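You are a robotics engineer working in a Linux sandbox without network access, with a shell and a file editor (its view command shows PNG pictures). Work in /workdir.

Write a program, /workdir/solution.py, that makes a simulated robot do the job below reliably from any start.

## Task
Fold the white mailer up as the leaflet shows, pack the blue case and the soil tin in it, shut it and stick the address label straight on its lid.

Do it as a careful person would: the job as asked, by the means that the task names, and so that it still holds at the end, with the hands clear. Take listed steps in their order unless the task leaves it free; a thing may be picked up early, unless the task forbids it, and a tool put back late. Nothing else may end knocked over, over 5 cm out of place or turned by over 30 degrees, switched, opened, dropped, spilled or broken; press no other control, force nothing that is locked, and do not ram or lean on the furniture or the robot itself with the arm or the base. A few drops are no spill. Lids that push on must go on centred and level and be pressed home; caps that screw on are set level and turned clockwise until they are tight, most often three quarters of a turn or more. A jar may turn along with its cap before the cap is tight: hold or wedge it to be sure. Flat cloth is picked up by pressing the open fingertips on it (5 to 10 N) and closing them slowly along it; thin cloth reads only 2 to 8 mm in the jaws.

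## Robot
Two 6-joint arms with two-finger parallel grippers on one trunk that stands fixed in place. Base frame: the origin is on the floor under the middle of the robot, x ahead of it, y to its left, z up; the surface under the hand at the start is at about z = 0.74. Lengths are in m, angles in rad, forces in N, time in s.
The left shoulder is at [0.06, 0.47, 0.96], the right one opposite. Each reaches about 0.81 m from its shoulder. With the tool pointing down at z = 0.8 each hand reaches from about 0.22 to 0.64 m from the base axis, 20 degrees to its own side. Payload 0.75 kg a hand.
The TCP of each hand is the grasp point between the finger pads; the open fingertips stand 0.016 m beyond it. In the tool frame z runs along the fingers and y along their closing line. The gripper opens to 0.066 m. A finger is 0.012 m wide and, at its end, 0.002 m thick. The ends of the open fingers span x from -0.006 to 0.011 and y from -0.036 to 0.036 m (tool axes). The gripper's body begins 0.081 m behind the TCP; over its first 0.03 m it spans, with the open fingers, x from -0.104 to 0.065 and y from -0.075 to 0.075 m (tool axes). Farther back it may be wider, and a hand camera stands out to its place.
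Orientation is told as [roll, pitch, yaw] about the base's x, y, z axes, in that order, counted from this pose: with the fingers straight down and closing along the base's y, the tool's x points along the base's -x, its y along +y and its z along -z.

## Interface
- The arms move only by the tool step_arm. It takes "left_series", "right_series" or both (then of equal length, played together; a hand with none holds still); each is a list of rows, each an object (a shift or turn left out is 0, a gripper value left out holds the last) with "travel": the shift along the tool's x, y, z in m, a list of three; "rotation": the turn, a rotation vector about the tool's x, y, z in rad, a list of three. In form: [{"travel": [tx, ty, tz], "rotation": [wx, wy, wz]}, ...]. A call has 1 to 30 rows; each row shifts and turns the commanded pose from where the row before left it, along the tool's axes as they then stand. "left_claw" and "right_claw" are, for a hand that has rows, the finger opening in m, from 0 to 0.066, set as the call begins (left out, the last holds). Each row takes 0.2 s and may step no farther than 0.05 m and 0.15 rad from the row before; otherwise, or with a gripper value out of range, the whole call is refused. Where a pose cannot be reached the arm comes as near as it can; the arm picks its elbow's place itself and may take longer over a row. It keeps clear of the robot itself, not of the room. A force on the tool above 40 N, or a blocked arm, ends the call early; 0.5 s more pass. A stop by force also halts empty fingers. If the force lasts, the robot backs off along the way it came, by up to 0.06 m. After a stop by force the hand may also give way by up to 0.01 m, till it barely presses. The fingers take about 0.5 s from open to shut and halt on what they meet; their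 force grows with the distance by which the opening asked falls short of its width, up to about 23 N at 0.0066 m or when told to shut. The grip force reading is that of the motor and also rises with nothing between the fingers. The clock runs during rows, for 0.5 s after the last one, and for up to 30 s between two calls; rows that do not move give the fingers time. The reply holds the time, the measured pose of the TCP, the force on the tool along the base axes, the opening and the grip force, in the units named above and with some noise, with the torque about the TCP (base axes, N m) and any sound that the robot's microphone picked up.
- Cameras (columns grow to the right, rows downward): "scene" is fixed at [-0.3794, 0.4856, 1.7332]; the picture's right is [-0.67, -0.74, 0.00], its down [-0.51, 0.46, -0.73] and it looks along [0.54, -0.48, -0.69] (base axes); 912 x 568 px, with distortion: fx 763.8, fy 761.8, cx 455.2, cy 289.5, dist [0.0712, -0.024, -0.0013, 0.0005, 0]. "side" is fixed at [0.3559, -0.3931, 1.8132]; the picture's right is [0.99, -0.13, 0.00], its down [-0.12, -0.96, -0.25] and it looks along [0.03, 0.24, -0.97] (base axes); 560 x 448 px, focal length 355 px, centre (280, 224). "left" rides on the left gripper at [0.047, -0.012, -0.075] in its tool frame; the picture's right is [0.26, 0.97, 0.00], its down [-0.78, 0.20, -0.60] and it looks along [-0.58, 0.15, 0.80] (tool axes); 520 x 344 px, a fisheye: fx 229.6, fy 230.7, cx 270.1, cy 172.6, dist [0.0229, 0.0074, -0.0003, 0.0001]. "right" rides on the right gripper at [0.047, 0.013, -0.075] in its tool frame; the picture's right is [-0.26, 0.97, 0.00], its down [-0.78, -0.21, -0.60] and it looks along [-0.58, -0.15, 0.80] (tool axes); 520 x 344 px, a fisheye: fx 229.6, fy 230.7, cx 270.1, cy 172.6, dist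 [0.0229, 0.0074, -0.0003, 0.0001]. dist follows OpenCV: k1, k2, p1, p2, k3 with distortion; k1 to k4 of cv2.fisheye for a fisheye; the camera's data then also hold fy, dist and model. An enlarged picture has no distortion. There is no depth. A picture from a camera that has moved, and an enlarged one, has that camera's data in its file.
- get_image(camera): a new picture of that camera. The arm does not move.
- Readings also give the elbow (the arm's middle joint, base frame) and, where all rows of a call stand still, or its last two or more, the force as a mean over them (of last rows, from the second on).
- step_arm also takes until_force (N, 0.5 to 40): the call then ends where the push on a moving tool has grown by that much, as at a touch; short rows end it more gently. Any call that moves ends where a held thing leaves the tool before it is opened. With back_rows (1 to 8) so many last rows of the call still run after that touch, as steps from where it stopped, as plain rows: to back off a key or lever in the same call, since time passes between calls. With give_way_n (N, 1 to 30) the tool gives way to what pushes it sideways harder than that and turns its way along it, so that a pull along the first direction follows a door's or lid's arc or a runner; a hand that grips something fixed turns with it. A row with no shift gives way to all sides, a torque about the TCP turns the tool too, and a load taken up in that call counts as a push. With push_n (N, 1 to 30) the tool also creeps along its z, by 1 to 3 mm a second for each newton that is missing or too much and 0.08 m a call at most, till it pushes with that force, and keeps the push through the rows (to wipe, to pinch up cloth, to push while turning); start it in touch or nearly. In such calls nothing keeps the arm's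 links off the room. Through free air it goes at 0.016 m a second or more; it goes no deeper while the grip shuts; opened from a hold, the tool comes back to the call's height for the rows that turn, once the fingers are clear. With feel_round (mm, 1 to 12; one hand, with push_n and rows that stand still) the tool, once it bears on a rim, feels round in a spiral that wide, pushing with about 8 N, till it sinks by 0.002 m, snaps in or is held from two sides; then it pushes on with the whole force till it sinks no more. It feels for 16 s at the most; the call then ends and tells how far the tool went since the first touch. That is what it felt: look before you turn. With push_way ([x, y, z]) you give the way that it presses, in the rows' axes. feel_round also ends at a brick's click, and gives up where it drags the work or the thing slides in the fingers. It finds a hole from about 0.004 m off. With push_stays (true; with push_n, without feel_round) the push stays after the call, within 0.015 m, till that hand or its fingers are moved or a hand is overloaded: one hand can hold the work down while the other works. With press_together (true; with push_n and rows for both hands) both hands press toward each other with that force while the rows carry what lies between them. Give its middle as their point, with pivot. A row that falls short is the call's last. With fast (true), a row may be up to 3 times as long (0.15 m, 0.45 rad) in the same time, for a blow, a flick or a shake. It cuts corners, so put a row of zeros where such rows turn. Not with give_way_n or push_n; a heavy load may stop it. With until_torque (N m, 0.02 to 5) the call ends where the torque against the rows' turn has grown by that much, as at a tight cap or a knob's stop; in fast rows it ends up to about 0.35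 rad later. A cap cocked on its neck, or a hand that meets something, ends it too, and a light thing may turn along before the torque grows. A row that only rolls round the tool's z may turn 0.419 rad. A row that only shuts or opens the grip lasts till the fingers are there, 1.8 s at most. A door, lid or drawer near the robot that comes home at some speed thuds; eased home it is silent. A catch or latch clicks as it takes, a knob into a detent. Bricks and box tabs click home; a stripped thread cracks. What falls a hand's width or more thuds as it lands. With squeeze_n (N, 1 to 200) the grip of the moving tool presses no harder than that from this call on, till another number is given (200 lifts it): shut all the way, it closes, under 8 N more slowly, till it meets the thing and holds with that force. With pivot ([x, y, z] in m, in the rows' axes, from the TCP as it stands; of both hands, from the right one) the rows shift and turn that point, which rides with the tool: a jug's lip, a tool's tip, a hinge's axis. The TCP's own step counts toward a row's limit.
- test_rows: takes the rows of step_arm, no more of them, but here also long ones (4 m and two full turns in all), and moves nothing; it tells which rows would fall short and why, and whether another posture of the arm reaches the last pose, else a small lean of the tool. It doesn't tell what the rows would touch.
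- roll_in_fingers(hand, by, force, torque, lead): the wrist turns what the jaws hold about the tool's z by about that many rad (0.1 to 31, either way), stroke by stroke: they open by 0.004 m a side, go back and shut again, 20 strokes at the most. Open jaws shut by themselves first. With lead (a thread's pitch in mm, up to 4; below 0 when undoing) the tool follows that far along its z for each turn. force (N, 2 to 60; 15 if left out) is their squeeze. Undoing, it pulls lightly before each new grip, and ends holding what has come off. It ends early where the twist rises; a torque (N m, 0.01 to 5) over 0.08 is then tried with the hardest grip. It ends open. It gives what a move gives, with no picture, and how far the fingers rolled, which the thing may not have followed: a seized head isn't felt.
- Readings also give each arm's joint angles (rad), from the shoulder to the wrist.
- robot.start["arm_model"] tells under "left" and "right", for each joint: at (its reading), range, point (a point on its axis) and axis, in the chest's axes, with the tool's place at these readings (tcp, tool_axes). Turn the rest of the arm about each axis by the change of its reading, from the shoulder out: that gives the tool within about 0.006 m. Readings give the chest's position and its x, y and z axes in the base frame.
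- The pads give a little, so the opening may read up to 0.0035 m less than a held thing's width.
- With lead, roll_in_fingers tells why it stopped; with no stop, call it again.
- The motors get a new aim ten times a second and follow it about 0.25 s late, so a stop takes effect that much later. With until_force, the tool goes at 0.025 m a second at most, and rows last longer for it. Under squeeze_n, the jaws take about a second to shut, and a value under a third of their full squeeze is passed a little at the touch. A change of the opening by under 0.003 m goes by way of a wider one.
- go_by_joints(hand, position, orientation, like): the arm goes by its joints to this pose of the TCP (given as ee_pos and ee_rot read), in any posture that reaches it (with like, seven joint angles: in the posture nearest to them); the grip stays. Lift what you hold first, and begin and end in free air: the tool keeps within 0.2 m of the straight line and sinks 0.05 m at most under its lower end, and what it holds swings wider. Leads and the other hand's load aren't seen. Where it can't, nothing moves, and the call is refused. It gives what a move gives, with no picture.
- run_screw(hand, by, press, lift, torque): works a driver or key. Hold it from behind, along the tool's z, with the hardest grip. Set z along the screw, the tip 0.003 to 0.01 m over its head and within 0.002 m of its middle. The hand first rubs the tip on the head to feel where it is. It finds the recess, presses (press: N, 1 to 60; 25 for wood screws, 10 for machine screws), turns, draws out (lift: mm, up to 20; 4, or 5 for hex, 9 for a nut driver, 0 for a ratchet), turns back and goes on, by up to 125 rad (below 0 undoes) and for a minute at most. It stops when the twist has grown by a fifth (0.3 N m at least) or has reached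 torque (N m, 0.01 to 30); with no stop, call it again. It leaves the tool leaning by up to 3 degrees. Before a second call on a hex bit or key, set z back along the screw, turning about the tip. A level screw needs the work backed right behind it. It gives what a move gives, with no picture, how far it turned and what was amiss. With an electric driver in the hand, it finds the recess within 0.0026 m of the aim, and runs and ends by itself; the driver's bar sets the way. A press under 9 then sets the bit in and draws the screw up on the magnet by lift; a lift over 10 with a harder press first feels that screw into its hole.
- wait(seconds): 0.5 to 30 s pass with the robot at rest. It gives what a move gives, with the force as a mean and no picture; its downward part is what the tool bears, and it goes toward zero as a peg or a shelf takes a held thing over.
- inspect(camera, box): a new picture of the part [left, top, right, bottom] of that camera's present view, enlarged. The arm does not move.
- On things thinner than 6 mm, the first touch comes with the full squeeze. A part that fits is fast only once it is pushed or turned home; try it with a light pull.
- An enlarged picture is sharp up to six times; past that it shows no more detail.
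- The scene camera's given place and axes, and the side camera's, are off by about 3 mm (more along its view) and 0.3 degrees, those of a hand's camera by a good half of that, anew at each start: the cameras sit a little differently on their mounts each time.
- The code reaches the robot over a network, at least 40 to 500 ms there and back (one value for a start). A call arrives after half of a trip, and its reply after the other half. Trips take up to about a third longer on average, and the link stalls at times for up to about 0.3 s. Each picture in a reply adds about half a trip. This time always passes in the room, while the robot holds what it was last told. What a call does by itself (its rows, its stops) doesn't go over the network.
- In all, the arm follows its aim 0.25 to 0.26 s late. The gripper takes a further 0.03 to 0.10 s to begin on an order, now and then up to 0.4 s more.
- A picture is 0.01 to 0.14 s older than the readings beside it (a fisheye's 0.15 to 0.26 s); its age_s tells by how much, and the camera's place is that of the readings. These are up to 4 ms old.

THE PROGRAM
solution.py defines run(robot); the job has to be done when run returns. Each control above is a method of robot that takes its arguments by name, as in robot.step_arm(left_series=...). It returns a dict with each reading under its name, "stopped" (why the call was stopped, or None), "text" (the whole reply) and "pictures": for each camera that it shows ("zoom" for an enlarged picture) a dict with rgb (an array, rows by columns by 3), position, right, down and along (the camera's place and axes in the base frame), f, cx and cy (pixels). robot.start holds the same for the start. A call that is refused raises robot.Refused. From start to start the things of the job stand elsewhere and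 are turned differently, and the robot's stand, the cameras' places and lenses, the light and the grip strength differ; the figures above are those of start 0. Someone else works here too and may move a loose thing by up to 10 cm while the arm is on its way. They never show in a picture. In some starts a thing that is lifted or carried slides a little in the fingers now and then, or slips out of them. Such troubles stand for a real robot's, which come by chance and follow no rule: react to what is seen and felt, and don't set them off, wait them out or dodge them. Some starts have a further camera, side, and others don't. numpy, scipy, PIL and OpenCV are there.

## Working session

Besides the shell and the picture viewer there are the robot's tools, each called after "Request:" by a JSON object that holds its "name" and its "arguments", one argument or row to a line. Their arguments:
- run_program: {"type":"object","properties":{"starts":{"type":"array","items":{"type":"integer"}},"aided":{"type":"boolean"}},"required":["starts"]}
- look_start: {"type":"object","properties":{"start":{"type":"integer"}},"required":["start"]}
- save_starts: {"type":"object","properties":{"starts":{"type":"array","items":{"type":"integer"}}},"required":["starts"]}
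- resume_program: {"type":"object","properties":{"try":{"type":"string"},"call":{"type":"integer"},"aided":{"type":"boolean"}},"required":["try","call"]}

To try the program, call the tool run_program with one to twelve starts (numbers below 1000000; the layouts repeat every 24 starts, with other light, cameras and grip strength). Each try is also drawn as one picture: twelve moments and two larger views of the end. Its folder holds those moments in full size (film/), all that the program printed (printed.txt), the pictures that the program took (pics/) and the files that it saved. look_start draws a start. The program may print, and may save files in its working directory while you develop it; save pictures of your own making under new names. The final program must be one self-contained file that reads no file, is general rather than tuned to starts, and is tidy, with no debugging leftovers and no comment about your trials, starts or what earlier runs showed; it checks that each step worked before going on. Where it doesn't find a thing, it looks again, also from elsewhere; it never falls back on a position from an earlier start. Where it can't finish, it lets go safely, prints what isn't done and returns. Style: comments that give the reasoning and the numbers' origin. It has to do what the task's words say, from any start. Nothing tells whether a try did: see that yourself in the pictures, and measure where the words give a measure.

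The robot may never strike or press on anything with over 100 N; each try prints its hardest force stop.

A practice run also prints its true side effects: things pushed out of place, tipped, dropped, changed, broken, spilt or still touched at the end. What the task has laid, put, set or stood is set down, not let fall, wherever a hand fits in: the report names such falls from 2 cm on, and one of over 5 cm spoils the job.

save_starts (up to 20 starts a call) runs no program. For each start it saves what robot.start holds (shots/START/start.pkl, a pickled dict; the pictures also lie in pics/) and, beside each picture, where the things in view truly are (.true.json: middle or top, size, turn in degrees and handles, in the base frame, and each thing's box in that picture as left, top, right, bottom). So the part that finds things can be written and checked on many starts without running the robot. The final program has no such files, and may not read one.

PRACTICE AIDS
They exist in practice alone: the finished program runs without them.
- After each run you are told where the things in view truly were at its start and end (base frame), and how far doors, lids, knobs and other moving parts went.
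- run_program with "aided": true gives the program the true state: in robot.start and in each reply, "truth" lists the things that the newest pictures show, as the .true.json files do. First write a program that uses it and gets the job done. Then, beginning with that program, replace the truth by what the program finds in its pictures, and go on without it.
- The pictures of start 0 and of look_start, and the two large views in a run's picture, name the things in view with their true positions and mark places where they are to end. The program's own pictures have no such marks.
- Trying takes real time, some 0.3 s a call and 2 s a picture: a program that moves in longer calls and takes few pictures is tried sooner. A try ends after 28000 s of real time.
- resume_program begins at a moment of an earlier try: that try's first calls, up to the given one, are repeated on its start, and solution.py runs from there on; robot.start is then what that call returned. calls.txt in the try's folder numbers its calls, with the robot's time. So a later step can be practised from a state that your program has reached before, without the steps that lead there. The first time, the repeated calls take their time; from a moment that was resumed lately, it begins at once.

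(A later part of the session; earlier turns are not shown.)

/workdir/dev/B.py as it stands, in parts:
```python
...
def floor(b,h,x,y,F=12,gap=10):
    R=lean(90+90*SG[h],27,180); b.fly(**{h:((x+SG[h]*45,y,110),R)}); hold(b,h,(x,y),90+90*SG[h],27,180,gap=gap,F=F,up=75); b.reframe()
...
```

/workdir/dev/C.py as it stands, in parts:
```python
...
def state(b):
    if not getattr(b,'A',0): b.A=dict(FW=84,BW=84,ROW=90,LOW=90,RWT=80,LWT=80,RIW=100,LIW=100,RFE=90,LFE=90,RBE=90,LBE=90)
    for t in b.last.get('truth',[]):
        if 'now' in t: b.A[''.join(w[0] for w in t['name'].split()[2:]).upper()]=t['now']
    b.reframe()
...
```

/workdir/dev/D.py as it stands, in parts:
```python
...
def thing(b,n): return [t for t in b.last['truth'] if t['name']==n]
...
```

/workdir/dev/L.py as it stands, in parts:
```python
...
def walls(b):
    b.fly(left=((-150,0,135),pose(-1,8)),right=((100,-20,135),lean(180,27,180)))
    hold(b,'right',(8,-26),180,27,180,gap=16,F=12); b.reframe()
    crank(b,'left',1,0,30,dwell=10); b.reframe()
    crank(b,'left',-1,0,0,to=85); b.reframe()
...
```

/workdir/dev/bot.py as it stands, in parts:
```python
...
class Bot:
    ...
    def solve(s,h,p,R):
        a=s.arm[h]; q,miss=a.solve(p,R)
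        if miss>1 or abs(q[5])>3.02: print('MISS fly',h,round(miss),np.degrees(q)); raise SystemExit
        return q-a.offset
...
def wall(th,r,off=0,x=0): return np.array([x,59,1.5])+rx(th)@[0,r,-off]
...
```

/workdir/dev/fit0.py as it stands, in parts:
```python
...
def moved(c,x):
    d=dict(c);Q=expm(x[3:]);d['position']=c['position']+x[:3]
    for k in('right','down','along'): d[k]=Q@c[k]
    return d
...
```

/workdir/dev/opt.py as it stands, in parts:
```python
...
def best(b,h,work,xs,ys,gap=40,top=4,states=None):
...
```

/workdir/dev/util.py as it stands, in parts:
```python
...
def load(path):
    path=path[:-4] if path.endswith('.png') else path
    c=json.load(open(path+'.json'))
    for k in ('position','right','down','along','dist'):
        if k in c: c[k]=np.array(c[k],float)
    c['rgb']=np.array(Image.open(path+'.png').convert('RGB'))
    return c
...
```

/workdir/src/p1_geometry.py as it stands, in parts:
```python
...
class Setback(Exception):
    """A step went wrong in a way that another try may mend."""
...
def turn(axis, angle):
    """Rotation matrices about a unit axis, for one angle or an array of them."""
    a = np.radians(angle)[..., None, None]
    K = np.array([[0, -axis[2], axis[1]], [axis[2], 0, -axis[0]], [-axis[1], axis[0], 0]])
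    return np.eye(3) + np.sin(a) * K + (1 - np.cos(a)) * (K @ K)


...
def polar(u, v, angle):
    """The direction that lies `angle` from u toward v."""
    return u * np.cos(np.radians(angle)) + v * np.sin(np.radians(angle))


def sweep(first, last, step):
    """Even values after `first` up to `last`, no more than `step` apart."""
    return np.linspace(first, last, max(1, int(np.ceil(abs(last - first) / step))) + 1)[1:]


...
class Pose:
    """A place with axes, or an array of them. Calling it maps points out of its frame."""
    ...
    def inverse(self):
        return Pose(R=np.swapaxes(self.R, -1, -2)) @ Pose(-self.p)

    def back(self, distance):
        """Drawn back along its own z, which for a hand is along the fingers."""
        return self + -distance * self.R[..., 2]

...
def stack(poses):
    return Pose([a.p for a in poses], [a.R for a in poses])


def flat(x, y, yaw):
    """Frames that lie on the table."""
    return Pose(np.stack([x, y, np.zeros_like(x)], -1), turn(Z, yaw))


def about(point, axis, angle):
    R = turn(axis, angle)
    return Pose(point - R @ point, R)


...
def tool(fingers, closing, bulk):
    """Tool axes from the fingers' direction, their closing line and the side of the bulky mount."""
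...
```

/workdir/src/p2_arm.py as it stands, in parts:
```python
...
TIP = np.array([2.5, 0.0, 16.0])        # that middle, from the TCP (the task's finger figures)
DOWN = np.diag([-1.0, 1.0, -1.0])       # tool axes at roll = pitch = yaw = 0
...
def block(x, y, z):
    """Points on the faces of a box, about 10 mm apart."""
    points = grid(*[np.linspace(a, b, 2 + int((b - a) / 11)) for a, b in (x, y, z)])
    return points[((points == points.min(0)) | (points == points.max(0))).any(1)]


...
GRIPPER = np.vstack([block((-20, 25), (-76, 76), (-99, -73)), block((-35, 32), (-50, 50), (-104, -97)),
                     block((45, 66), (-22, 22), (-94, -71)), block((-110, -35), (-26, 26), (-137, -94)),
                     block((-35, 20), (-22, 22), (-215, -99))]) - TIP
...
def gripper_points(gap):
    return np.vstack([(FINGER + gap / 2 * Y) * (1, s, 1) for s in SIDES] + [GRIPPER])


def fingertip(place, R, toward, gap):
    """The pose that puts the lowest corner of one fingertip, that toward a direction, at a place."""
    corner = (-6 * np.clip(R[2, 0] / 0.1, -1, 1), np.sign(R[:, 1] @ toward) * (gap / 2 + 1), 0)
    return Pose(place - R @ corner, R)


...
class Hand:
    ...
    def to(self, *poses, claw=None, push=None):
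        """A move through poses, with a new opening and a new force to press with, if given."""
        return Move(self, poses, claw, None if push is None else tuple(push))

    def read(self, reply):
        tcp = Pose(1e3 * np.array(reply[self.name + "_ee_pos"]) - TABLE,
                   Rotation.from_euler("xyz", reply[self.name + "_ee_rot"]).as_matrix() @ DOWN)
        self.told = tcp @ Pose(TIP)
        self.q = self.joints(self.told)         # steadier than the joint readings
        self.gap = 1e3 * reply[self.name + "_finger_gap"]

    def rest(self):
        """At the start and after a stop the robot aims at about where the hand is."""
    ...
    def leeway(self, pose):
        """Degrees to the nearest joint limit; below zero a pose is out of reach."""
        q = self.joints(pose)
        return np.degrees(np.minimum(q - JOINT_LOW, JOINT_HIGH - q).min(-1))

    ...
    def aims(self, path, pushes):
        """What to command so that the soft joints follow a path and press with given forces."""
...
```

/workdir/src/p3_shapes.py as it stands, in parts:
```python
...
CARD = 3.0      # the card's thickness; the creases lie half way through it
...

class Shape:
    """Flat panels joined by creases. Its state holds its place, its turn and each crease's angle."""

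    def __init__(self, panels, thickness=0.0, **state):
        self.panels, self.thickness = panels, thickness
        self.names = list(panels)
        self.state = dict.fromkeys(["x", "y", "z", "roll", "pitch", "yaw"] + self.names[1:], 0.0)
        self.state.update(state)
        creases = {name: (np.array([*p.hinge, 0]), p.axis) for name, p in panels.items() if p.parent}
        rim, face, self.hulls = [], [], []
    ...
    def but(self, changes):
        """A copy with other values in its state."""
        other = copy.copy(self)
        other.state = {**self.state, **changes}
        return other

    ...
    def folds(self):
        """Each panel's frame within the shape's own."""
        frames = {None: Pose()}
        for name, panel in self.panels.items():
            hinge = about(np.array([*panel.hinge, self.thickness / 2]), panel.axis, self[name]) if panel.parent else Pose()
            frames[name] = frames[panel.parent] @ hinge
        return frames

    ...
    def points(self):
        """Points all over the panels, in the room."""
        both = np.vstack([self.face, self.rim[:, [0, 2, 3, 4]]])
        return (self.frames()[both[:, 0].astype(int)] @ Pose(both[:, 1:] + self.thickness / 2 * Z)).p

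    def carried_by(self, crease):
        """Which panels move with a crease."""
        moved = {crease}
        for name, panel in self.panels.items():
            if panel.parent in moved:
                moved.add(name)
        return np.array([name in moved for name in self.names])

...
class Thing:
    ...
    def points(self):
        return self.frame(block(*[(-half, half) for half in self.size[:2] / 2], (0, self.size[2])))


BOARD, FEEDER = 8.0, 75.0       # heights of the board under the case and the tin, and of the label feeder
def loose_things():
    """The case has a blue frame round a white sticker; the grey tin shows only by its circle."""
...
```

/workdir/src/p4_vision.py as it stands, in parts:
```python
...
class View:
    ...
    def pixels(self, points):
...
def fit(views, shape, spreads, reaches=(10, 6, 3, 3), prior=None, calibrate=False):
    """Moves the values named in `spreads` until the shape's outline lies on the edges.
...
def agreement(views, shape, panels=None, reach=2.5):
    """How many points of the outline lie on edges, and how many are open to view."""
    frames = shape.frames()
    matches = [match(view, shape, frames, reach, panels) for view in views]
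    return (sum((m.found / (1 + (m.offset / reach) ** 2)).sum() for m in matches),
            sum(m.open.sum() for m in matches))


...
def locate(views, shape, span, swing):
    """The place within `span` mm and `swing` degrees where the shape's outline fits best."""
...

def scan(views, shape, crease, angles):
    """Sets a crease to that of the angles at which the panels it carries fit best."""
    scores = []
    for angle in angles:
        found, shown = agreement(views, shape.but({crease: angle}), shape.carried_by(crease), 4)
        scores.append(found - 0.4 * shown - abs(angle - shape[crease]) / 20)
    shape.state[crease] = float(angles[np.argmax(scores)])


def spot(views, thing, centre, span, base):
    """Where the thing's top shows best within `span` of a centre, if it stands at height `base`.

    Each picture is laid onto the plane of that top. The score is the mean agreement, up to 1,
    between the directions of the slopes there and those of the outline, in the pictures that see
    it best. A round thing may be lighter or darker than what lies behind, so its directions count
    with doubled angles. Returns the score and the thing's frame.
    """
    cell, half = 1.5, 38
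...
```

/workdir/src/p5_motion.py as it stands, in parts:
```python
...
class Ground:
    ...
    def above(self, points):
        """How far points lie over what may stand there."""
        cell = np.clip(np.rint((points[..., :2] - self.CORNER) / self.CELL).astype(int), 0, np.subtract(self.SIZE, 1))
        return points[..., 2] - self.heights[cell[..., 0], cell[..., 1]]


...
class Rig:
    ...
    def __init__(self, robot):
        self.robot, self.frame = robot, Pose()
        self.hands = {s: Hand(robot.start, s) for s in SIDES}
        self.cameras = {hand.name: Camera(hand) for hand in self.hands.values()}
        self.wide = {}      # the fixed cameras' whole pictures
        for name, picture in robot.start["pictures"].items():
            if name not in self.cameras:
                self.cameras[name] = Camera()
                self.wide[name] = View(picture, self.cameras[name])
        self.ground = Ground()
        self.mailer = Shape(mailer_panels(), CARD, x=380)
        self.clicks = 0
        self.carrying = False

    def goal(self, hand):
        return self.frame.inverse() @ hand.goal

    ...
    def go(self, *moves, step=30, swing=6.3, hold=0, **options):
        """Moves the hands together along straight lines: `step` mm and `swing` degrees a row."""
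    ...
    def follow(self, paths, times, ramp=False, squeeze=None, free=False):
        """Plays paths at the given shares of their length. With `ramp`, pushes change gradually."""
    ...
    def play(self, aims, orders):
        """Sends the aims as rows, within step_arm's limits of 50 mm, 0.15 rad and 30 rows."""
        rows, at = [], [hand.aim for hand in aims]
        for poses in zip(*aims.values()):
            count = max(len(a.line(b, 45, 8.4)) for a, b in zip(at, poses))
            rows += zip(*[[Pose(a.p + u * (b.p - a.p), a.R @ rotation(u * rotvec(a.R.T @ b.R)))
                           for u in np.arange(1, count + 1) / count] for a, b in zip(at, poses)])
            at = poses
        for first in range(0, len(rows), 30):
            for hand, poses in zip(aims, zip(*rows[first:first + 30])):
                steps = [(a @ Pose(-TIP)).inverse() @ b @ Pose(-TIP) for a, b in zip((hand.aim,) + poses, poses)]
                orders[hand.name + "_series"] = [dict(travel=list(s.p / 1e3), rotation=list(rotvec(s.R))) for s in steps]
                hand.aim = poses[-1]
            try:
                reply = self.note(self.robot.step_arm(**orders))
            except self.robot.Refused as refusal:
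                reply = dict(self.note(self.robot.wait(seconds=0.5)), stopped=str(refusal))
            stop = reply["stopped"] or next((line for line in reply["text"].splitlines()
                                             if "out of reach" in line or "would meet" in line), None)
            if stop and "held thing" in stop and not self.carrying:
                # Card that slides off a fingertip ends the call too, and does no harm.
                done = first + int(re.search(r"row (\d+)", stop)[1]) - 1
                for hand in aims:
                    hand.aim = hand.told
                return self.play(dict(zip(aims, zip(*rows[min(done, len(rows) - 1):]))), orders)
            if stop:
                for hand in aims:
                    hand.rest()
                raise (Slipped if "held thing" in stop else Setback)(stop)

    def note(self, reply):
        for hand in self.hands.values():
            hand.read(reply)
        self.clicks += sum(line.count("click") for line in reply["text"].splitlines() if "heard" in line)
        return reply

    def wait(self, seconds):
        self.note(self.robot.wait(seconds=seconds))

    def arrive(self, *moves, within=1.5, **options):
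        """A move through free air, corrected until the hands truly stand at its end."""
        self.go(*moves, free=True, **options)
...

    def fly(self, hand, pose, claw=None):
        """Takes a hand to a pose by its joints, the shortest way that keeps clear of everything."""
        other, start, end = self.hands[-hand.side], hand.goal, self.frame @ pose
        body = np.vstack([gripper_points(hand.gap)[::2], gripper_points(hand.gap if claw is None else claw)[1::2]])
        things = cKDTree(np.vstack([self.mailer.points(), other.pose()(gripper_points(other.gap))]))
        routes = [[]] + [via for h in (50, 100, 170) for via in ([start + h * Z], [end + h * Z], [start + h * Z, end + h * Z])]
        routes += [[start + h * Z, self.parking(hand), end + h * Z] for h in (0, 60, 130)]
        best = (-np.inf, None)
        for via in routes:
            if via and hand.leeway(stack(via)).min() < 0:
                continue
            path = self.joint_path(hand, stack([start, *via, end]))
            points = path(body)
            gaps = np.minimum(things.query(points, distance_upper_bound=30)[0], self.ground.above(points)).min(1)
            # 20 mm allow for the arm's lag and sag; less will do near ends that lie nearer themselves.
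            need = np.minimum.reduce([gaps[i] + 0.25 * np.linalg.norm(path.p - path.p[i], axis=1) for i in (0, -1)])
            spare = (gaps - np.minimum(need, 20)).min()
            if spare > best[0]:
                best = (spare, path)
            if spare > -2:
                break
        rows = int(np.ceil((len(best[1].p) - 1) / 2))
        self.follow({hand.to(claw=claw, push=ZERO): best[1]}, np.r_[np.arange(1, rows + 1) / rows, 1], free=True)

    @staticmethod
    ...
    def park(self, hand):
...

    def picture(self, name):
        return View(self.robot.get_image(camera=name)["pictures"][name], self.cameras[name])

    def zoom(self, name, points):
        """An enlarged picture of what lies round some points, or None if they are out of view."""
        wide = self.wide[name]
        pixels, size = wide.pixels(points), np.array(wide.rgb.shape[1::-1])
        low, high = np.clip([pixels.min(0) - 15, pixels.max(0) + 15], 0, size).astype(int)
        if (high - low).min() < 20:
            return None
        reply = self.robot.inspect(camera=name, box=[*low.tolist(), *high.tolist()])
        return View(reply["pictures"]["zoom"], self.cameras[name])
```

```bash
cd /workdir; python - <<'E'
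import re
def sub(path, old, new, count=1):
    s=open(path).read(); assert old in s,(path,old); open(path,'w').write(s.replace(old,new,count))
# arm: keep the joint readings for go_by_joints
sub('src/p2_arm.py','''        self.gap = 1e3 * reply[self.name + "_finger_gap"]
''','''        self.gap = 1e3 * reply[self.name + "_finger_gap"]
        self.posture = reply[self.name + "_joint angles"]
''')
# vision: scan over candidate changes
s=open('src/p4_vision.py').read()
a=s.index('def scan('); b=s.index('def spot(')
s=s[:a]+'''def scan(views, shape, crease):
    """Tries a crease at all its angles and keeps that at which the panels it carries fit best."""
    options = [{crease: angle} for angle in range(-10, 131, 5)]
    if crease[0] == "outer":
        # A side wall is locked, or else its three creases have sprung back about alike.
        options = [rolled_wall(crease[1])] + [side_wall(crease[1], angle, 0.8 * curl * angle, 10 + curl * angle)
                                              for angle in range(0, 76, 8) for curl in (0.4, 0.8, 1.2)]
    scores = []
    for option in options:
        found, shown = agreement(views, shape.but(option), shape.carried_by(crease), 4)
        scores.append(found - 0.4 * shown - abs(option[crease] - shape[crease]) / 20)
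    shape.state.update(options[np.argmax(scores)])


'''+s[b:]
open('src/p4_vision.py','w').write(s)
sub('src/p3_shapes.py','''class Shape:
''','''def side_wall(s, outer, rim, inner):
    return {("outer", s): outer, ("rim", s): rim, ("inner", s): inner}


def rolled_wall(s):
    """With its tabs in their slots, the inner wall hangs straight down."""
    return side_wall(s, 90, 80, 100)


class Shape:
''')
s=open('src/p5_motion.py').read()
s=s.replace('''        self.clicks = 0
        self.carrying = False
''','''        self.case, self.tin, self.label = loose_things()
        self.load = {}      # for a hand that carries something, points of it in the hand's frame
        self.clicks = self.attempt = 0
''')
s=s.replace('not self.carrying:','not self.load:')
s=s.replace('''                    hand.aim = hand.told
''','''                    hand.aim, hand.aim_known = hand.told, False
''')
s=s.replace('''        body = np.vstack([gripper_points(hand.gap)[::2], gripper_points(hand.gap if claw is None else claw)[1::2]])
''','''        body = np.vstack([gripper_points(hand.gap)[::2], gripper_points(hand.gap if claw is None else claw)[1::2],
                          self.load.get(hand, ZERO)])
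''')
s=s.replace('''        self.follow({hand.to(claw=claw, push=ZERO): best[1]}, np.r_[np.arange(1, rows + 1) / rows, 1], free=True)
''','''        times = np.r_[np.arange(1, rows), rows - 0.4, rows - 0.1, rows] / rows        # easing out
        self.follow({hand.to(claw=claw, push=ZERO): best[1]}, times, free=True)
        if not hand.aim_known:
            self.take_aim(hand, hand.aim)

    def take_aim(self, hand, pose):
        """Rows are relative, so only a move by the joints makes sure where the robot aims."""
        tcp = pose @ Pose(-TIP)
        try:
            reply = self.robot.go_by_joints(hand=hand.name, position=list((tcp.p + TABLE) / 1e3), like=hand.posture,
                                            orientation=list(Rotation.from_matrix(tcp.R @ DOWN).as_euler("xyz")))
        except self.robot.Refused:
            return
        if self.note(reply)["stopped"]:
            hand.rest()
        else:
            hand.aim, hand.aim_known = pose, True
''')
s=s.replace('''    def picture(self, name):''','''    def withdraw(self):
        """Takes the hands that are over the mailer out to their sides, where they hide little."""
        for s, hand in self.hands.items():
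            at = self.goal(hand)
            aside = Pose((210 * s, np.clip(at.p[1], -20, 20), 170), at.R)
            if s * at.p[0] < 200 or at.p[2] < 120:
                if hand.leeway(self.frame @ aside) > 5 and at.R[2, 2] < -0.8 and self.frame.R[1, 0] < -0.7:
                    self.fly(hand, aside)
                else:
                    self.park(hand)

    def picture(self, name):''')
s=s.replace('''        low, high = np.clip([pixels.min(0) - 15, pixels.max(0) + 15], 0, size).astype(int)''','''        low, high = np.clip([pixels.min(0) - 25, pixels.max(0) + 25], 0, size).astype(int)''')
s+='''
    def look(self, *creases, hands=()):
        """Measures the mailer's place and some creases. In doubt, all cameras search farther round."""
        views = [self.zoom("scene", self.mailer.points())] + [self.picture(hand.name) for hand in hands]
        for span in (0, 140):
            views = [view for view in views if view]
            mailer = locate(views, self.mailer, span, 40) if span else self.mailer.but({})
            spreads = dict(x=15, y=15, yaw=5)
            fit(views, mailer, spreads, (15, 8, 4))
            for crease in creases:
                scan(views, mailer, crease)
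            fit(views, mailer, {**spreads, **dict.fromkeys(creases, 5)}, (6, 4, 3))
            found, shown = agreement(views, mailer)
            if found > max(0.45 * shown, 30):
                self.mailer, self.frame = mailer, mailer.frame()
                return
            views = views[:1] + [self.picture(name) for name in self.cameras]
        raise Setback("the mailer is not to be seen where it was")

    def approach(self, *moves, creases=()):
        """Flies hands to poses just short of the mailer and looks again: it may have been moved."""
        before = self.frame
        for move in moves:
            self.fly(move.hand, move.poses[0], move.claw)
        self.look(*creases, hands=[move.hand for move in moves])
        self.require(np.abs((before.inverse() @ self.frame)(100 * np.eye(3)) - 100 * np.eye(3)).max() < 15,
                     "the mailer has moved")
        self.arrive(*moves)

    def expect(self, angles):
        self.mailer = self.mailer.but(angles)

    def require(self, condition, trouble):
        if not condition:
            raise Setback(trouble)
'''
open('src/p5_motion.py','w').write(s)
E
cat > src/p6_folding.py <<'E'


# ---------------------------------------------------------------------------------------------
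# Folding the tray. Places are in the mailer's frame and follow from the blank's outline.
# ---------------------------------------------------------------------------------------------

# A flap that lies on the table: the hand that works it, the place on its crease where it does,
# the way and the distance to its edge, and the side for the gripper's bulky mount.
Flap = namedtuple("Flap", "name side hinge out length bulk")
FRONT = Flap("front", -1, np.array([-42, -59, 1.5]), -Y, 58.3, -X)
BACK_EAR = {s: Flap(("back ear", s), s, np.array([90 * s, 82, 1.5]), s * X, 56.3, Y) for s in SIDES}
INNER = {s: Flap(("inner", s), s, np.array([158 * s, 0, 1.5]), s * X, 58.0, Y) for s in SIDES}


def lean(side, out=0, forward=0, closing=X, bulk=-Y):
    """Tool axes for fingers that point down, with the hand leaning out to its side and forward."""
    return turn(X, forward) @ turn(Y, side * out) @ tool(-Z, closing, bulk)


def on(rig, panel, point, angles=None):
    """A panel's frame at a point of it, as it stands or with some creases at other angles."""
    return rig.mailer.but(angles or {}).folds()[panel] @ Pose(point)


def hover(move, height=70):
    return move.hand.to(move.poses[0] + height * Z, claw=move.claw)


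def press(rig, *moves):
    """Down onto the card: quickly to 8 mm over it, then gently until the hands push as told."""
    rig.go(*[hover(move, 8) for move in moves])
    rig.go(*moves, step=4, hold=1)


def lift(rig, *hands, height=75):
    rig.go(*[hand.to(rig.goal(hand) + 10 * Z, rig.goal(hand) + height * Z, push=ZERO) for hand in hands])


def grasp(rig, *moves):
    """Along the fingers onto the card, and shut."""
    rig.go(*[move.hand.to(*move.poses) for move in moves], step=18)
    rig.go(*[move.hand.to(claw=0) for move in moves], hold=3, squeeze=200)
    # The pads give, so 3 mm of card read about 1.8 mm and empty jaws 0.
    rig.require(all(move.hand.gap > 0.8 for move in moves), "the fingers missed the card")


def holding(rig, side, x, y, gap):
    """A crease is stronger than the blank is heavy, so the idle hand pins the floor to the table."""
    R = lean(side, 27, closing=Y, bulk=side * X)
    return rig.hands[side].to(fingertip((x, y, CARD), R, ZERO, gap), claw=gap, push=-12 * Z)


def across(flap, tilt, slant):
    """Tool axes with the jaws across a flap, leaning toward its edge and, off the mount, along it."""
    aside = -X if flap is FRONT else -Y
    return turn(np.cross(Z, flap.out), tilt) @ turn(np.cross(Z, aside), slant) @ tool(-Z, flap.out, flap.bulk)


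def prise(rig, flap, slant=0):
    """Lifts a flap's edge off the table, where no finger gets under it.

    One fingertip presses just inside the crease. The other pinches the 3 mm edge against it, and
    the hand tips over the pressing one. A tilt of 2.4 degrees over the 68 mm between the tips puts
    the second just over the table; further tries vary it. The flap comes to rest about 10 mm up.
    """
    hand = rig.hands[flap.side]
    tilt = 2.4 + (0, -0.7, 0.7, -1.4)[rig.attempt % 4]
    heel = flap.hinge + (flap.length - 63) * flap.out + 1.5 * Z

    def at(gap, raised=0):
        return fingertip(heel, across(flap, tilt - raised, slant * raised / 36), -flap.out, gap)

    rig.approach(hand.to(at(66) + 40 * Z, claw=66))
    rig.go(hand.to(at(66) + 4 * Z), step=12)
    rig.go(hand.to(at(66), push=-11 * Z), step=2, hold=1)
    rig.go(hand.to(at(57), claw=40), step=2, hold=4, squeeze=6.5)     # harder, the flap would buckle
    rig.go(hand.to(*[at(57, raised) for raised in sweep(0, 36, 6)]))
    caught = hand.gap > 46
    rig.go(hand.to(at(57, 36) + 3 * Z, claw=min(hand.gap + 8, 66), push=ZERO), hold=1, squeeze=200)
    rig.go(hand.to(at(57, 36).back(25) + 13 * Z, at(66) + 55 * Z), step=15)
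    rig.require(caught, "the edge slipped from the fingertip")
    rig.expect({flap.name: 10})


def fold_over(rig, flap, holder, most, dwell, slant=0, last_tilt=25, stiffness=0):
    """Gets a fingertip under a prised flap and sweeps it over to the angle `most`.

    `stiffness` is the crease's, in N mm per degree of its elastic bend. The soft arms are told the
    force that this gives, and the holder most of its counterpart, so that the blank stays put.
    """
    hand, radius = rig.hands[flap.side], flap.length - 13

    def at(angle, gap, beyond=0):
        # Up to 60 degrees the tip keeps 9 mm inside the flap's edge and 11 mm under it.
        place = flap.length * polar(flap.out, Z, angle) + (beyond - 9) * flap.out - 11 * Z
        place = flap.hinge + (place if angle <= 60 else radius * polar(flap.out, Z, angle) + beyond * flap.out)
        tilt = np.interp(angle, (90, most), (10, last_tilt))
        return fingertip(np.maximum(place, (-np.inf, -np.inf, 1.5)), across(flap, tilt, slant), flap.out, gap)

    def push(poses, angle, gap, share=1, **options):
        force = share * stiffness * (9 + 0.42 * angle) / radius * polar(Z, -flap.out, angle)
        rig.go(hand.to(*poses, claw=gap, push=force), holder.hand.to(push=holder.push - 0.6 * force * (1, 1, 0)),
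               ramp=True, **options)

    first = np.clip(rig.mailer[flap.name], 10, 80)
    rig.approach(hover(holder), hand.to(at(first, 50, 16) + 60 * Z, claw=50))
    press(rig, holder)
    press(rig, hand.to(at(first, 50, 16)))
    if first < 50:
        push([at(a, 50) for a in (first, *sweep(first, 50, 10))], 50, 50, step=9)
    push([at(a, 50) for a in sweep(max(first, 50), 90, 10)], 90, 50, step=9)
    # Past upright the jaws narrow, to keep the leading finger off the floor.
    push([at(a, 26) for a in (95, *sweep(95, 125, 12))], 125, 26, step=12)
    push([at(a, 26) for a in sweep(125, most, 10)], most, 26, step=10, hold=2)
    if dwell:
        rig.wait(dwell)
    push([at(a, 26) for a in sweep(most, 75, 15)], 75, 26, share=0, step=18)
    rig.expect({flap.name: 84})
    rig.go(hand.to(at(75, 26, 12) + 40 * Z))
    lift(rig, holder.hand)


def fold_back_ear(rig, s):
    holder = rig.hands[-s].to(Pose((-72 * s, 20, 3.5), lean(-s, 22, bulk=Y)), claw=0, push=-9 * Z)
    fold_over(rig, BACK_EAR[s], holder, most=165, dwell=0)


def fold_front(rig):
    """The ears' roots meet the floor at 144 degrees; a long dwell makes up for the smaller bend."""
    fold_over(rig, FRONT, holding(rig, 1, 40, 16, 10), most=138, dwell=15, slant=12, last_tilt=14, stiffness=4.9)


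def fold_front_ear(rig, s):
    """A push would only tip the standing wall, so the ear is gripped from above and twisted in."""
    hand, holder, first = rig.hands[s], holding(rig, -s, -25 * s, 50, 30), rig.mailer["front ear", s]

    def at(angle):
        return about(np.array([90 * s, -62, 0]), Z, s * angle) @ Pose((132 * s, -62, 36), tool(-Z, Y, s * X))

    rig.approach(hover(holder), hand.to(at(first) + 50 * Z, claw=30))
    press(rig, holder)
    grasp(rig, hand.to(at(first)))
    rig.go(hand.to(*[at(a) for a in sweep(first, 150, 7.5)]), swing=8, hold=15)
    rig.go(hand.to(*[at(a) for a in sweep(150, 88, 7.8)]), swing=8)
    rig.go(hand.to(claw=20), hold=1)
    rig.expect({("front ear", s): 85})
    lift(rig, hand, height=55)
    lift(rig, holder.hand, height=100)


def raise_back(rig):
    """The left hand cranks the back wall up by its ear, and keeps hold of it.

    This wall carries the lid and cannot be overfolded, so it has to be held until the first side
    wall locks it. The hand leans less than the wall turns: past 30 degrees the grip is eased, and
    the ear pivots between the pads.
    """
    hand, ear = rig.hands[-1], ("back ear", -1)
    holder = rig.hands[1].to(Pose((32, 0, 3.5), lean(1, 17, 10)), claw=0, push=-13 * Z)

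    def at(angle):
        forward = min(angle - 8, 19 + 0.1 * angle)
        return (on(rig, ear, (-127.5, 97.5, 1.5), {"back": angle, ear: 83})
                @ Pose(R=turn(Y, -90) @ lean(-1, 0, forward - angle)))

    def crank(start, end):
        force = 4.6 * polar(Z, -Y, end + 45)        # the crease's 250 N mm on the grip's 54 mm
        rig.go(hand.to(*[at(a) for a in sweep(start, end, 8)], push=force),
               holder.hand.to(push=holder.push - 0.7 * force * Y), step=6, ramp=True)

    angle = max(rig.mailer["back"], 0)
    rig.approach(hover(holder, 85), hand.to(at(angle).back(50), claw=36))
    press(rig, holder)
    grasp(rig, hand.to(at(angle)))
    for end in (12, 30, 60, 88):
        if end == 60:
            rig.go(hand.to(claw=0), squeeze=11, hold=2)
        if end > angle:
            crank(angle, end)
            angle = end
    rig.expect({"back": 87, ear: 84})
    for _ in range(3):
        rig.look("back")
        if abs(rig.mailer["back"] - 87) < 3:
            break
        angle += np.clip(87 - rig.mailer["back"], -10, 10)
        rig.go(hand.to(at(angle)), step=4, hold=1)
    rig.require(78 < rig.mailer["back"] < 96, "the back wall did not come up")
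    rig.go(hand.to(claw=0), squeeze=200, hold=2)
    start = rig.goal(holder.hand)
    rig.go(holder.hand.to(start + 10 * Z, start + (12, -5, 66), start + (130, -15, 80), push=ZERO))
    # Turned in a little, the ear no longer pivots; it also takes over holding the blank down.
    rig.go(hand.to(about(np.array([-90, 59, 0]), Z, 12) @ rig.goal(hand), push=-6 * Z), hold=2, ramp=True)
    rig.expect({ear: 95})


def roll(rig, s):
    """Rolls a side wall up, over the ears and down again, until its two tabs click into the floor.

    A first sweep with the outer fingertip bends all three creases. In a second, the inner one
    hooks the wall's edge and draws it down while the outer finger backs the wall, and the jaws
    squeeze it upright low down, where they have the most leverage.
    """
    hand, clicks = rig.hands[s], rig.clicks

    def at(x, z, out, toward=0, gap=0, y=-18):
        return fingertip((s * x, y, z), lean(s, out, 5), toward * s * X, gap)

    def outer(gap, out, *places):
        return hand.to(*[at(x, z, out, 1, gap) for x, z in places], claw=gap)

    def inner(gap, out, *places):
        return hand.to(*[at(x, z, out, -1, gap) for x, z in places], claw=gap)

    rig.approach(outer(50, 10, (223, 80)))
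    press(rig, outer(50, 10, (223, 1.5)))
    rig.go(outer(50, 10, (210, 2), (203, 18), (194, 30), (178, 50)), step=9)
    rig.go(outer(50, 10, (158, 70), (128, 90), (96, 98)), step=14)
    rig.go(outer(32, 20, (78, 97), (62, 88), (50, 72)), step=12, hold=5)
    rig.go(outer(32, 20, (70, 100), (110, 135), (200, 140)))
    rig.go(inner(66, 20, (160, 125), (155, 82)))
    rig.go(inner(66, 20, (120, 85), (85, 88), (62, 84), (50, 74)), step=12)
    for gap, out, x, z in ((58, 18, 46, 60), (52, 12, 48, 46), (44, 5, 55, 33), (38, 0, 59, 20), (32, 0, 65, 10)):
        rig.go(inner(gap, out, (x, z)), step=7)
    rig.go(hand.to(at(88, 11, 0), claw=0), step=3, hold=2, squeeze=200)
    rig.expect({**rolled_wall(s), ("front ear", s): 90, ("back ear", s): 90, "front": 84})
    # Under a light squeeze the fingers wipe the inner wall down, so that the tabs catch in the slots.
    rig.go(hand.to(claw=0), squeeze=9, hold=1)
    rig.go(hand.to(at(89, 7, 0), push=-12 * Z), step=1, hold=2, ramp=True)
    rig.go(hand.to(at(89, 9, 0), claw=14, push=ZERO), hold=2, squeeze=200)
    rig.go(hand.to(claw=22), hold=1)
    rig.go(hand.to(at(89.5, 72, 0)), step=25)
    for y, force in ((-18, 8), (-31, 12), (15, 12)):
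        if rig.clicks < clicks + 2:
            rig.go(hand.to(at(88, 70, 0, y=y), claw=3), hold=1)
            rig.go(hand.to(at(88, 60, 0, y=y), push=-force * Z), step=3, hold=2)
            rig.go(hand.to(at(88, 75, 0, y=y), push=ZERO))


def side_grip(rig, s, forward=5):
    """Where a hand grips a rolled side wall to hold the tray."""
    return rig.hands[s].to(Pose((89.5 * s, -18, 38), lean(s, 0, forward)), claw=28)


def hold_side(rig, move):
    grasp(rig, move)
    rig.go(move.hand.to(push=-8 * Z), hold=1)


def let_go(rig, hand, gap=28, back=50):
    rig.go(hand.to(claw=gap, push=ZERO), hold=2, squeeze=200)
    rig.go(hand.to(rig.goal(hand).back(back)), step=20)


def roll_right(rig):
    raise_back(rig)
    roll(rig, 1)
    let_go(rig, rig.hands[-1], back=60)
    rig.expect({"back": 84, ("back ear", -1): 86})


def roll_left(rig):
    holder = side_grip(rig, 1)
    rig.approach(hover(holder, 45))
    hold_side(rig, holder)
    roll(rig, -1)
    let_go(rig, holder.hand)
E
cat > src/p7_closing.py <<'E'


# ---------------------------------------------------------------------------------------------
# Packing, shutting and labelling
# ---------------------------------------------------------------------------------------------

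def find(rig, thing, hands=()):
    """Looks for a loose thing where it was last seen, then farther round with all cameras."""
    centre = thing.frame.p
    for span in (60, 180):
        views = [rig.zoom(name, centre + block((-span, span), (-span, span), (0, 20))) for name in rig.wide]
        views = [view for view in views if view] + [rig.picture(hand.name) for hand in hands]
        score, frame = spot(views, thing, centre, span, centre[2])
        if score > 0.42:
            if thing is not rig.label:
                frame = spot(views, thing, frame.p, 20, support(rig, frame.p))[1]
            thing.frame = frame
            return
    raise Setback(f"the {thing.name} is not to be seen where it was")


def support(rig, place):
    """The height of what lies under a place: the mailer's floor, the board or the table."""
    if (np.abs(rig.mailer.frame().inverse()(place)[:2]) < (85, 58)).all():
        return CARD
    return BOARD if rig.ground.above(place * (1, 1, 0)) < 0 else 0.0


def berth(rig, thing):
    """Where a thing goes in the tray, and tool axes that can put it there.

    The wings and the tuck flap need the 15 mm along the side and front walls. The case lies in
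    front, so that the gripper's rail clears the standing lid; over the tin the hand leans forward.
    """
    if thing is rig.case:
        return Pose((0, -18, CARD)), [lean(1, out, closing=Y, bulk=s * X) for out in (20, 10, 30) for s in (-1, 1)]
    return Pose((22, 27, CARD)), [lean(1, 0, forward) for forward in (22, 30)]


def choose_grip(rig, thing):
    """The hand's pose on a thing, and relative to it, that is reached best at both ends of the way."""
    hand, (target, axes) = rig.hands[1], berth(rig, thing)
    other = cKDTree((rig.tin if thing is rig.case else rig.case).points())
    tray, options = cKDTree(rig.mailer.points()), []
    for R, yaw, tip in itertools.product(axes, range(0, 360, 15 if thing.round else 180), (0, -12, 12, -24, 24)):
        grip = fingertip(5 * Z, R, ZERO, 0)
        # Tipping the jaws sideways is a last resort; the thing then rights itself between them.
        pose = thing.frame @ flat(0, 0, yaw) @ Pose(abs(tip) / 3 * Z, turn(np.cross(R[:, 1], Z), tip)) @ grip
        body = pose(gripper_points(thing.size[1] + 16))
        room = min(other.query(body)[0].min(), tray.query(body)[0].min(), rig.ground.above(pose(GRIPPER)).min(), 10)
        reach = min(hand.leeway(stack([pose, pose + 70 * Z, rig.frame @ target @ grip + 80 * Z])).min(), 20)
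        options.append((reach + 10 * min(reach, 0) + 3 * room - abs(tip), pose, grip))
    return max(options, key=lambda option: option[0])[1:]


def pick_up(rig, thing):
    """The right hand takes the case or the tin and brings it beside the tray, low over the table."""
    hand = rig.hands[1]
    for _ in range(4):
        seen, pose = thing.frame.p, rig.frame.inverse() @ choose_grip(rig, thing)[0]
        rig.fly(hand, pose + 70 * Z, claw=66)
        find(rig, thing, [hand])
        if np.linalg.norm(thing.frame.p - seen) < 15:
            break
    pose, thing.grip = choose_grip(rig, thing)
    pose = rig.frame.inverse() @ pose
    rig.fly(hand, pose + 35 * Z, claw=min(thing.size[1] + (8 if thing.frame.p[2] == CARD else 24), 66))
    rig.arrive(hand.to())
    rig.go(hand.to(pose), step=12, hold=1)
    rig.go(hand.to(claw=0), hold=4, squeeze=200)
    rig.require(abs(hand.gap + 1.5 - thing.size[1]) < 4, f"the fingers missed the {thing.name}")
    rig.load = {hand: (thing.frame.inverse() @ hand.goal).inverse()(thing.frame.inverse()(thing.points()))}
    lift(rig, hand, height=30)


def set_down(rig, thing):
    hand, (target, axes) = rig.hands[1], berth(rig, thing)
    pose = target @ (thing.grip or fingertip(5 * Z, axes[0], ZERO, 0))
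    rig.approach(hand.to(pose + 80 * Z))
    rig.require(hand.gap > thing.size[1] - 6, f"the {thing.name} has left the fingers")
    press(rig, hand.to(pose, push=-2 * Z))
    rig.load = {}
    thing.frame = rig.frame @ target
    rig.go(hand.to(claw=thing.size[1] + 6, push=ZERO), hold=3)
    lift(rig, hand, height=80)
    rig.withdraw()
    rig.look()
    rig.check_packed(thing)


def crease_tuck(rig):
    """The right hand grips the tuck flap from the side and twists it to 110 degrees."""
    hand, holder, first = rig.hands[1], side_grip(rig, -1, forward=15), rig.mailer["tuck"]

    def at(angle):
        return on(rig, "tuck", (50, 269.5, 1.5), {"tuck": angle}) @ Pose(R=tool(-X, Z, -Y))

    rig.approach(hover(holder, 45), hand.to(at(first).back(60), claw=40), creases=["lid"])
    hold_side(rig, holder)
    grasp(rig, hand.to(at(first)))
    rig.go(hand.to(*[at(a) for a in sweep(first, 110, 7.5)]), swing=8, hold=5)
    rig.go(hand.to(*[at(a) for a in sweep(110, 58, 7.5)]), swing=8)
    rig.expect({"tuck": 54})
    let_go(rig, hand, 24, 70)
    let_go(rig, holder.hand)


def wing_grip(rig, s, angle):
    """From above and outside, so that the hand clears the lid while it turns the wing in."""
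    return (on(rig, ("wing", s), (119.5 * s, 192, 1.5), {("wing", s): angle})
            @ Pose(R=tool(polar(-Y, -s * X, 41), Z, -s * X)))


def crease_wing(rig, s):
    """Twists a wing in as far as the wrist goes, then squeezes it flat on the lid and stays.

    It has to spring back to more than square to slip in beside the side wall. The other hand
    holds the lid meanwhile, and is told the counterpart of the push.
    """
    hand, other, wing = rig.hands[s], rig.hands[-s], ("wing", s)
    if rig.mailer[wing] < 45:
        grasp(rig, hand.to(wing_grip(rig, s, rig.mailer[wing])))
        rig.go(hand.to(*[wing_grip(rig, s, a) for a in sweep(rig.mailer[wing], 108, 7.5)]), swing=8, hold=8)
        rig.go(hand.to(*[wing_grip(rig, s, a) for a in sweep(108, 58, 7.5)]), swing=8)
        rig.expect({wing: 57})
        let_go(rig, hand, 24, 60)
    lid, first = on(rig, "lid", ZERO).R, rig.mailer[wing]

    def axes(yaw):
        return lid @ turn(Y, s * yaw) @ tool(polar(-s * X, -Y, 25), Z, Y)

    def at(angle, gap=42, yaw=12):
        """The front fingertip on the wing's outside; the other finger passes behind the lid."""
        return Pose(on(rig, wing, (112.5 * s, 179, 0), {wing: angle}).p, axes(yaw)) @ Pose(
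            -np.sign(axes(yaw)[:, 1] @ lid[:, 2]) * (gap / 2 + 1) * Y)

    def push(poses, force, gap, **options):
        rig.go(hand.to(*poses, claw=gap, push=-s * force * X), other.to(push=0.8 * s * force * X), ramp=True, **options)

    rig.fly(hand, at(first) + (45 * s, 0, 15), claw=42)
    rig.arrive(hand.to(at(first) + 10 * s * X))
    push([at(a) for a in (first, *sweep(first, 120, 12))], 5, 42, step=7)
    push([at(130, 30, 6)], 5, 30, hold=1)
    push([at(142, 22, 6)], 3, 22, hold=1)
    push([Pose(on(rig, "lid", (52 * s, 179, 4.5)).p, axes(0))], 0, 0, hold=4)
    rig.require(hand.gap > 3.5, "the wing slipped from the fingers")
    rig.expect({wing: 172})
    rig.wait(2)


def crease_wings(rig):
    hands = rig.hands
    grips = {s: wing_grip(rig, s, rig.mailer["wing", s]) for s in SIDES}
    rig.approach(*[hands[s].to(grips[s].back(60), claw=40) for s in SIDES])
    grasp(rig, hands[-1].to(grips[-1]))
    crease_wing(rig, 1)
    if rig.mailer["wing", -1] >= 45:
        let_go(rig, hands[-1], 24, 60)
    crease_wing(rig, -1)
    # The jaws open wide and forward, for the wings spring out between them.
    front = on(rig, "lid", ZERO).R[:, 2]
    rig.go(*[hand.to(rig.goal(hand) + 22 * front, claw=66, push=ZERO) for hand in hands.values()], hold=2)
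    rig.expect({("wing", s): 98 for s in SIDES})
    rig.go(*[hand.to(rig.goal(hand) + 48 * s * X, rig.goal(hand) + (100 * s, 0, 30)) for s, hand in hands.items()], step=20)


def behind_lid(rig, angle, height, off=0):
    """The left fingertips on the lid's outside, `height` above its crease, coming from the left."""
    return Pose(on(rig, "lid", (-32, 117 + height, -off), {"lid": angle}).p, tool((0.72, -0.2, -0.66), (0, -0.85, 0.5), Z))


def crease_lid(rig):
    """A first bend softens the lid's crease, which would otherwise push the tray about."""
    hand, first = rig.hands[-1], rig.mailer["lid"]
    holder = rig.hands[1].to(fingertip((89.5, 10, 60), lean(1, 40, closing=Y, bulk=X), ZERO, 20), claw=20, push=-10 * Z)
    rig.approach(hand.to(behind_lid(rig, first, 50, 30), claw=0), hover(holder, 40))
    press(rig, holder)
    for angle in sweep(first, 50, 25):
        force = 4 * on(rig, "lid", ZERO, {"lid": angle}).R[:, 2]
        rig.go(hand.to(behind_lid(rig, angle, 50), push=force), holder.hand.to(push=holder.push - 0.7 * force * Y),
               step=6, ramp=True)
    rig.go(hand.to(behind_lid(rig, 20, 50, 15), push=ZERO), holder.hand.to(push=holder.push), step=10, ramp=True)
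    rig.expect({"lid": 22})
    rig.go(holder.hand.to(rig.goal(holder.hand) + (10, 0, 15), rig.goal(holder.hand) + (60, 0, 50), push=ZERO))


def shut(rig):
    """The right fingertips steer the tuck flap, and by it the lid, in behind the front wall.

    The left ones follow the lid near its crease, keep the tray from sliding and press it home.
    """
    hand, other = rig.hands[1], rig.hands[-1]
    first, rest = rig.mailer["lid"], rig.mailer["tuck"]

    def flap(lid, tuck):
        return on(rig, "tuck", (-15, 271.5, -2), {"lid": lid, "tuck": tuck}).p

    def force(lid, tuck):
        """The push that balances both creases, at 5.8 N mm per degree of elastic bend."""
        levers = [flap(lid, tuck) - on(rig, name, (0, y, 1.5), {"lid": lid}).p for name, y in (("lid", 117), ("tuck", 231.5))]
        moments = 5.8 * np.array([0.6 * min(lid - first, 9 + 0.42 * lid), tuck - rest])
        return np.r_[0, np.linalg.solve([(-lever[2], lever[1]) for lever in levers], moments)]

    def axes(forward):
        return lean(1, 22 - 0.4 * forward, forward)

    rig.approach(hand.to(Pose(flap(first, rest) + 40 * Z, axes(5)), claw=0),
                 other.to(behind_lid(rig, first, 25) + (-20, 25, 50), claw=0))
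    rig.arrive(hand.to(Pose(flap(first, rest) + 8 * Z, axes(5))), other.to(behind_lid(rig, first, 25, 8)))
    # Each stage: angles of lid and tuck flap to pass through, the right hand's lean, the left one's push.
    for path, forward, backing in (([(first, rest), (first + 8, 62), (first + 14, 75)], 10, 1), ([(48, 88), (54, 97)], 18, 3),
                                   ([(62, 101)], 25, 4), ([(70, 101)], 25, 5), ([(76, 100)], 25, 5)):
        path = [(max(lid, first), max(tuck, rest)) for lid, tuck in path]
        inward = on(rig, "lid", ZERO, {"lid": path[-1][0]}).R[:, 2]
        rig.go(hand.to(*[Pose(flap(*angles), axes(forward)) for angles in path], push=force(*path[-1])),
               other.to(*[behind_lid(rig, lid, 25, 5) for lid, _ in path], push=backing * (inward - 0.3 * Y)),
               step=6, ramp=True)
        rig.expect(dict(zip(("lid", "tuck"), path[-1])))
    start = rig.goal(hand)
    rig.go(hand.to(start + (0, -15, 3), start + (0, -35, 25), push=ZERO),
           other.to(behind_lid(rig, 80, 25), push=(0, -2, -12)), ramp=True, step=8)
    rig.expect({"lid": 98, "tuck": 82})
    rig.go(other.to(rig.goal(other) + (-60, 0, 80), push=ZERO), hand.to(rig.goal(hand) + (40, 0, 50)))


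def square_up(rig):
    """Front and back still lean out by 6 degrees. Pushed upright, they stay by the ears' friction."""
    def at(s, y, z=45):
        return Pose((0, -s * y, z), lean(1, 22, 8) if s > 0 else lean(-1, 28, -10, bulk=Y))

    hands = rig.hands
    rig.approach(*[hand.to(at(s, 85, 100), claw=0) for s, hand in hands.items()])
    rig.arrive(*[hand.to(at(s, 80)) for s, hand in hands.items()])
    rig.go(*[hand.to(at(s, 67), push=8 * s * Y) for s, hand in hands.items()], step=2, hold=4, ramp=True)
    rig.expect({"front": 90, "back": 89, "lid": 93, "tuck": 87})
    rig.go(*[hand.to(at(s, 85, 47), push=ZERO) for s, hand in hands.items()], step=5, ramp=True)
    lift(rig, *hands.values(), height=55)
    rig.squared = True


# The left hand takes the label by the near left corner of the end that stands over the feeder,
# with one finger under it. The fingers point along its width, 30 degrees down.
LABEL_GRIP = Pose((-22, -37, -2), tool(polar(polar(X, Y, 3), -Z, 30), Z, Y))
LID_TOP = 59.5


def fetch_label(rig):
    hand, label = rig.hands[-1], rig.label

    def at(x=0, y=0, z=0):
        # The feeder holds the label's free end toward the robot.
        frame = label.frame @ flat(0, 0, 180 * (label.frame.R[0, 1] < 0))
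        return rig.frame.inverse() @ frame @ (LABEL_GRIP + (x, y, z))

    for _ in range(4):
        seen = label.frame.p
        rig.fly(hand, at(-40, 0, 45), claw=22)
        find(rig, label, [hand])
        if np.linalg.norm(label.frame.p - seen) < 15:
            break
    rig.arrive(hand.to(at(-40, 0, 45), at(-35)))
    rig.go(hand.to(at()), step=10, hold=1)
    rig.go(hand.to(claw=0), hold=4, squeeze=200)
    rig.load = {hand: LABEL_GRIP.inverse()(block((-35, 35), (-43, 43), (-40, 0)))}
    rig.go(hand.to(at(0, -10, 10)), step=4)         # peeled toward the free end
    rig.go(hand.to(at(0, -20, 60)), step=8)


def lay_label(rig):
    """The label hangs at 38 degrees. Its low edge touches first, and the hand unrolls it from there."""
    hand = rig.hands[-1]
    holder = rig.hands[1].to(Pose((22, 0, LID_TOP), lean(1, 20, 5)), claw=0, push=-4 * Z)

    def at(x, y, z):
        return LABEL_GRIP + (x + 4, y - 2, z + 2 + LID_TOP)

    rig.approach(hand.to(at(11, 0, 65)), holder.hand.to(holder.poses[0] + (70, 0, 60), claw=0))
    rig.arrive(hand.to(at(11, 0, 50)))
    rig.go(hand.to(at(11, 0, 36), at(6, 0, 25), at(2.5, 0, 15), at(0, 0, 6)), step=4, hold=1)
    rig.go(hover(holder, 40))
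    press(rig, holder)
    rig.load = {}
    rig.go(hand.to(at(0, 0, 8), claw=10), hold=2)
    rig.go(hand.to(at(-10, -6, 8), at(-30, -15, 12), at(-60, -15, 40)), step=8)
    lift(rig, holder.hand, height=50)
    rig.withdraw()
    rig.look()
    rig.check_labelled()


def wipe_label(rig):
    """Opening the pressed fingers wipes outward from the middle, and does not drag the mailer."""
    hand = rig.hands[-1]
    middle = rig.label.offset
    lanes = [Pose(middle + (0, y, LID_TOP), lean(-1, 0, 8)) for y in (0, 12, 24, 36, -12, -24, -36)]
    rig.approach(hand.to(lanes[0] + 40 * Z, claw=0))
    for lane in lanes:
        rig.go(hand.to(lane + 8 * Z, claw=0), hold=2)
        rig.go(hand.to(lane, push=-4 * Z), step=4, hold=1)
        rig.go(hand.to(claw=66), hold=2)
        rig.go(hand.to(lane + 10 * Z, push=ZERO))
    lift(rig, hand, height=40)
    rig.wiped = True
E
```

```text
(no output)
```

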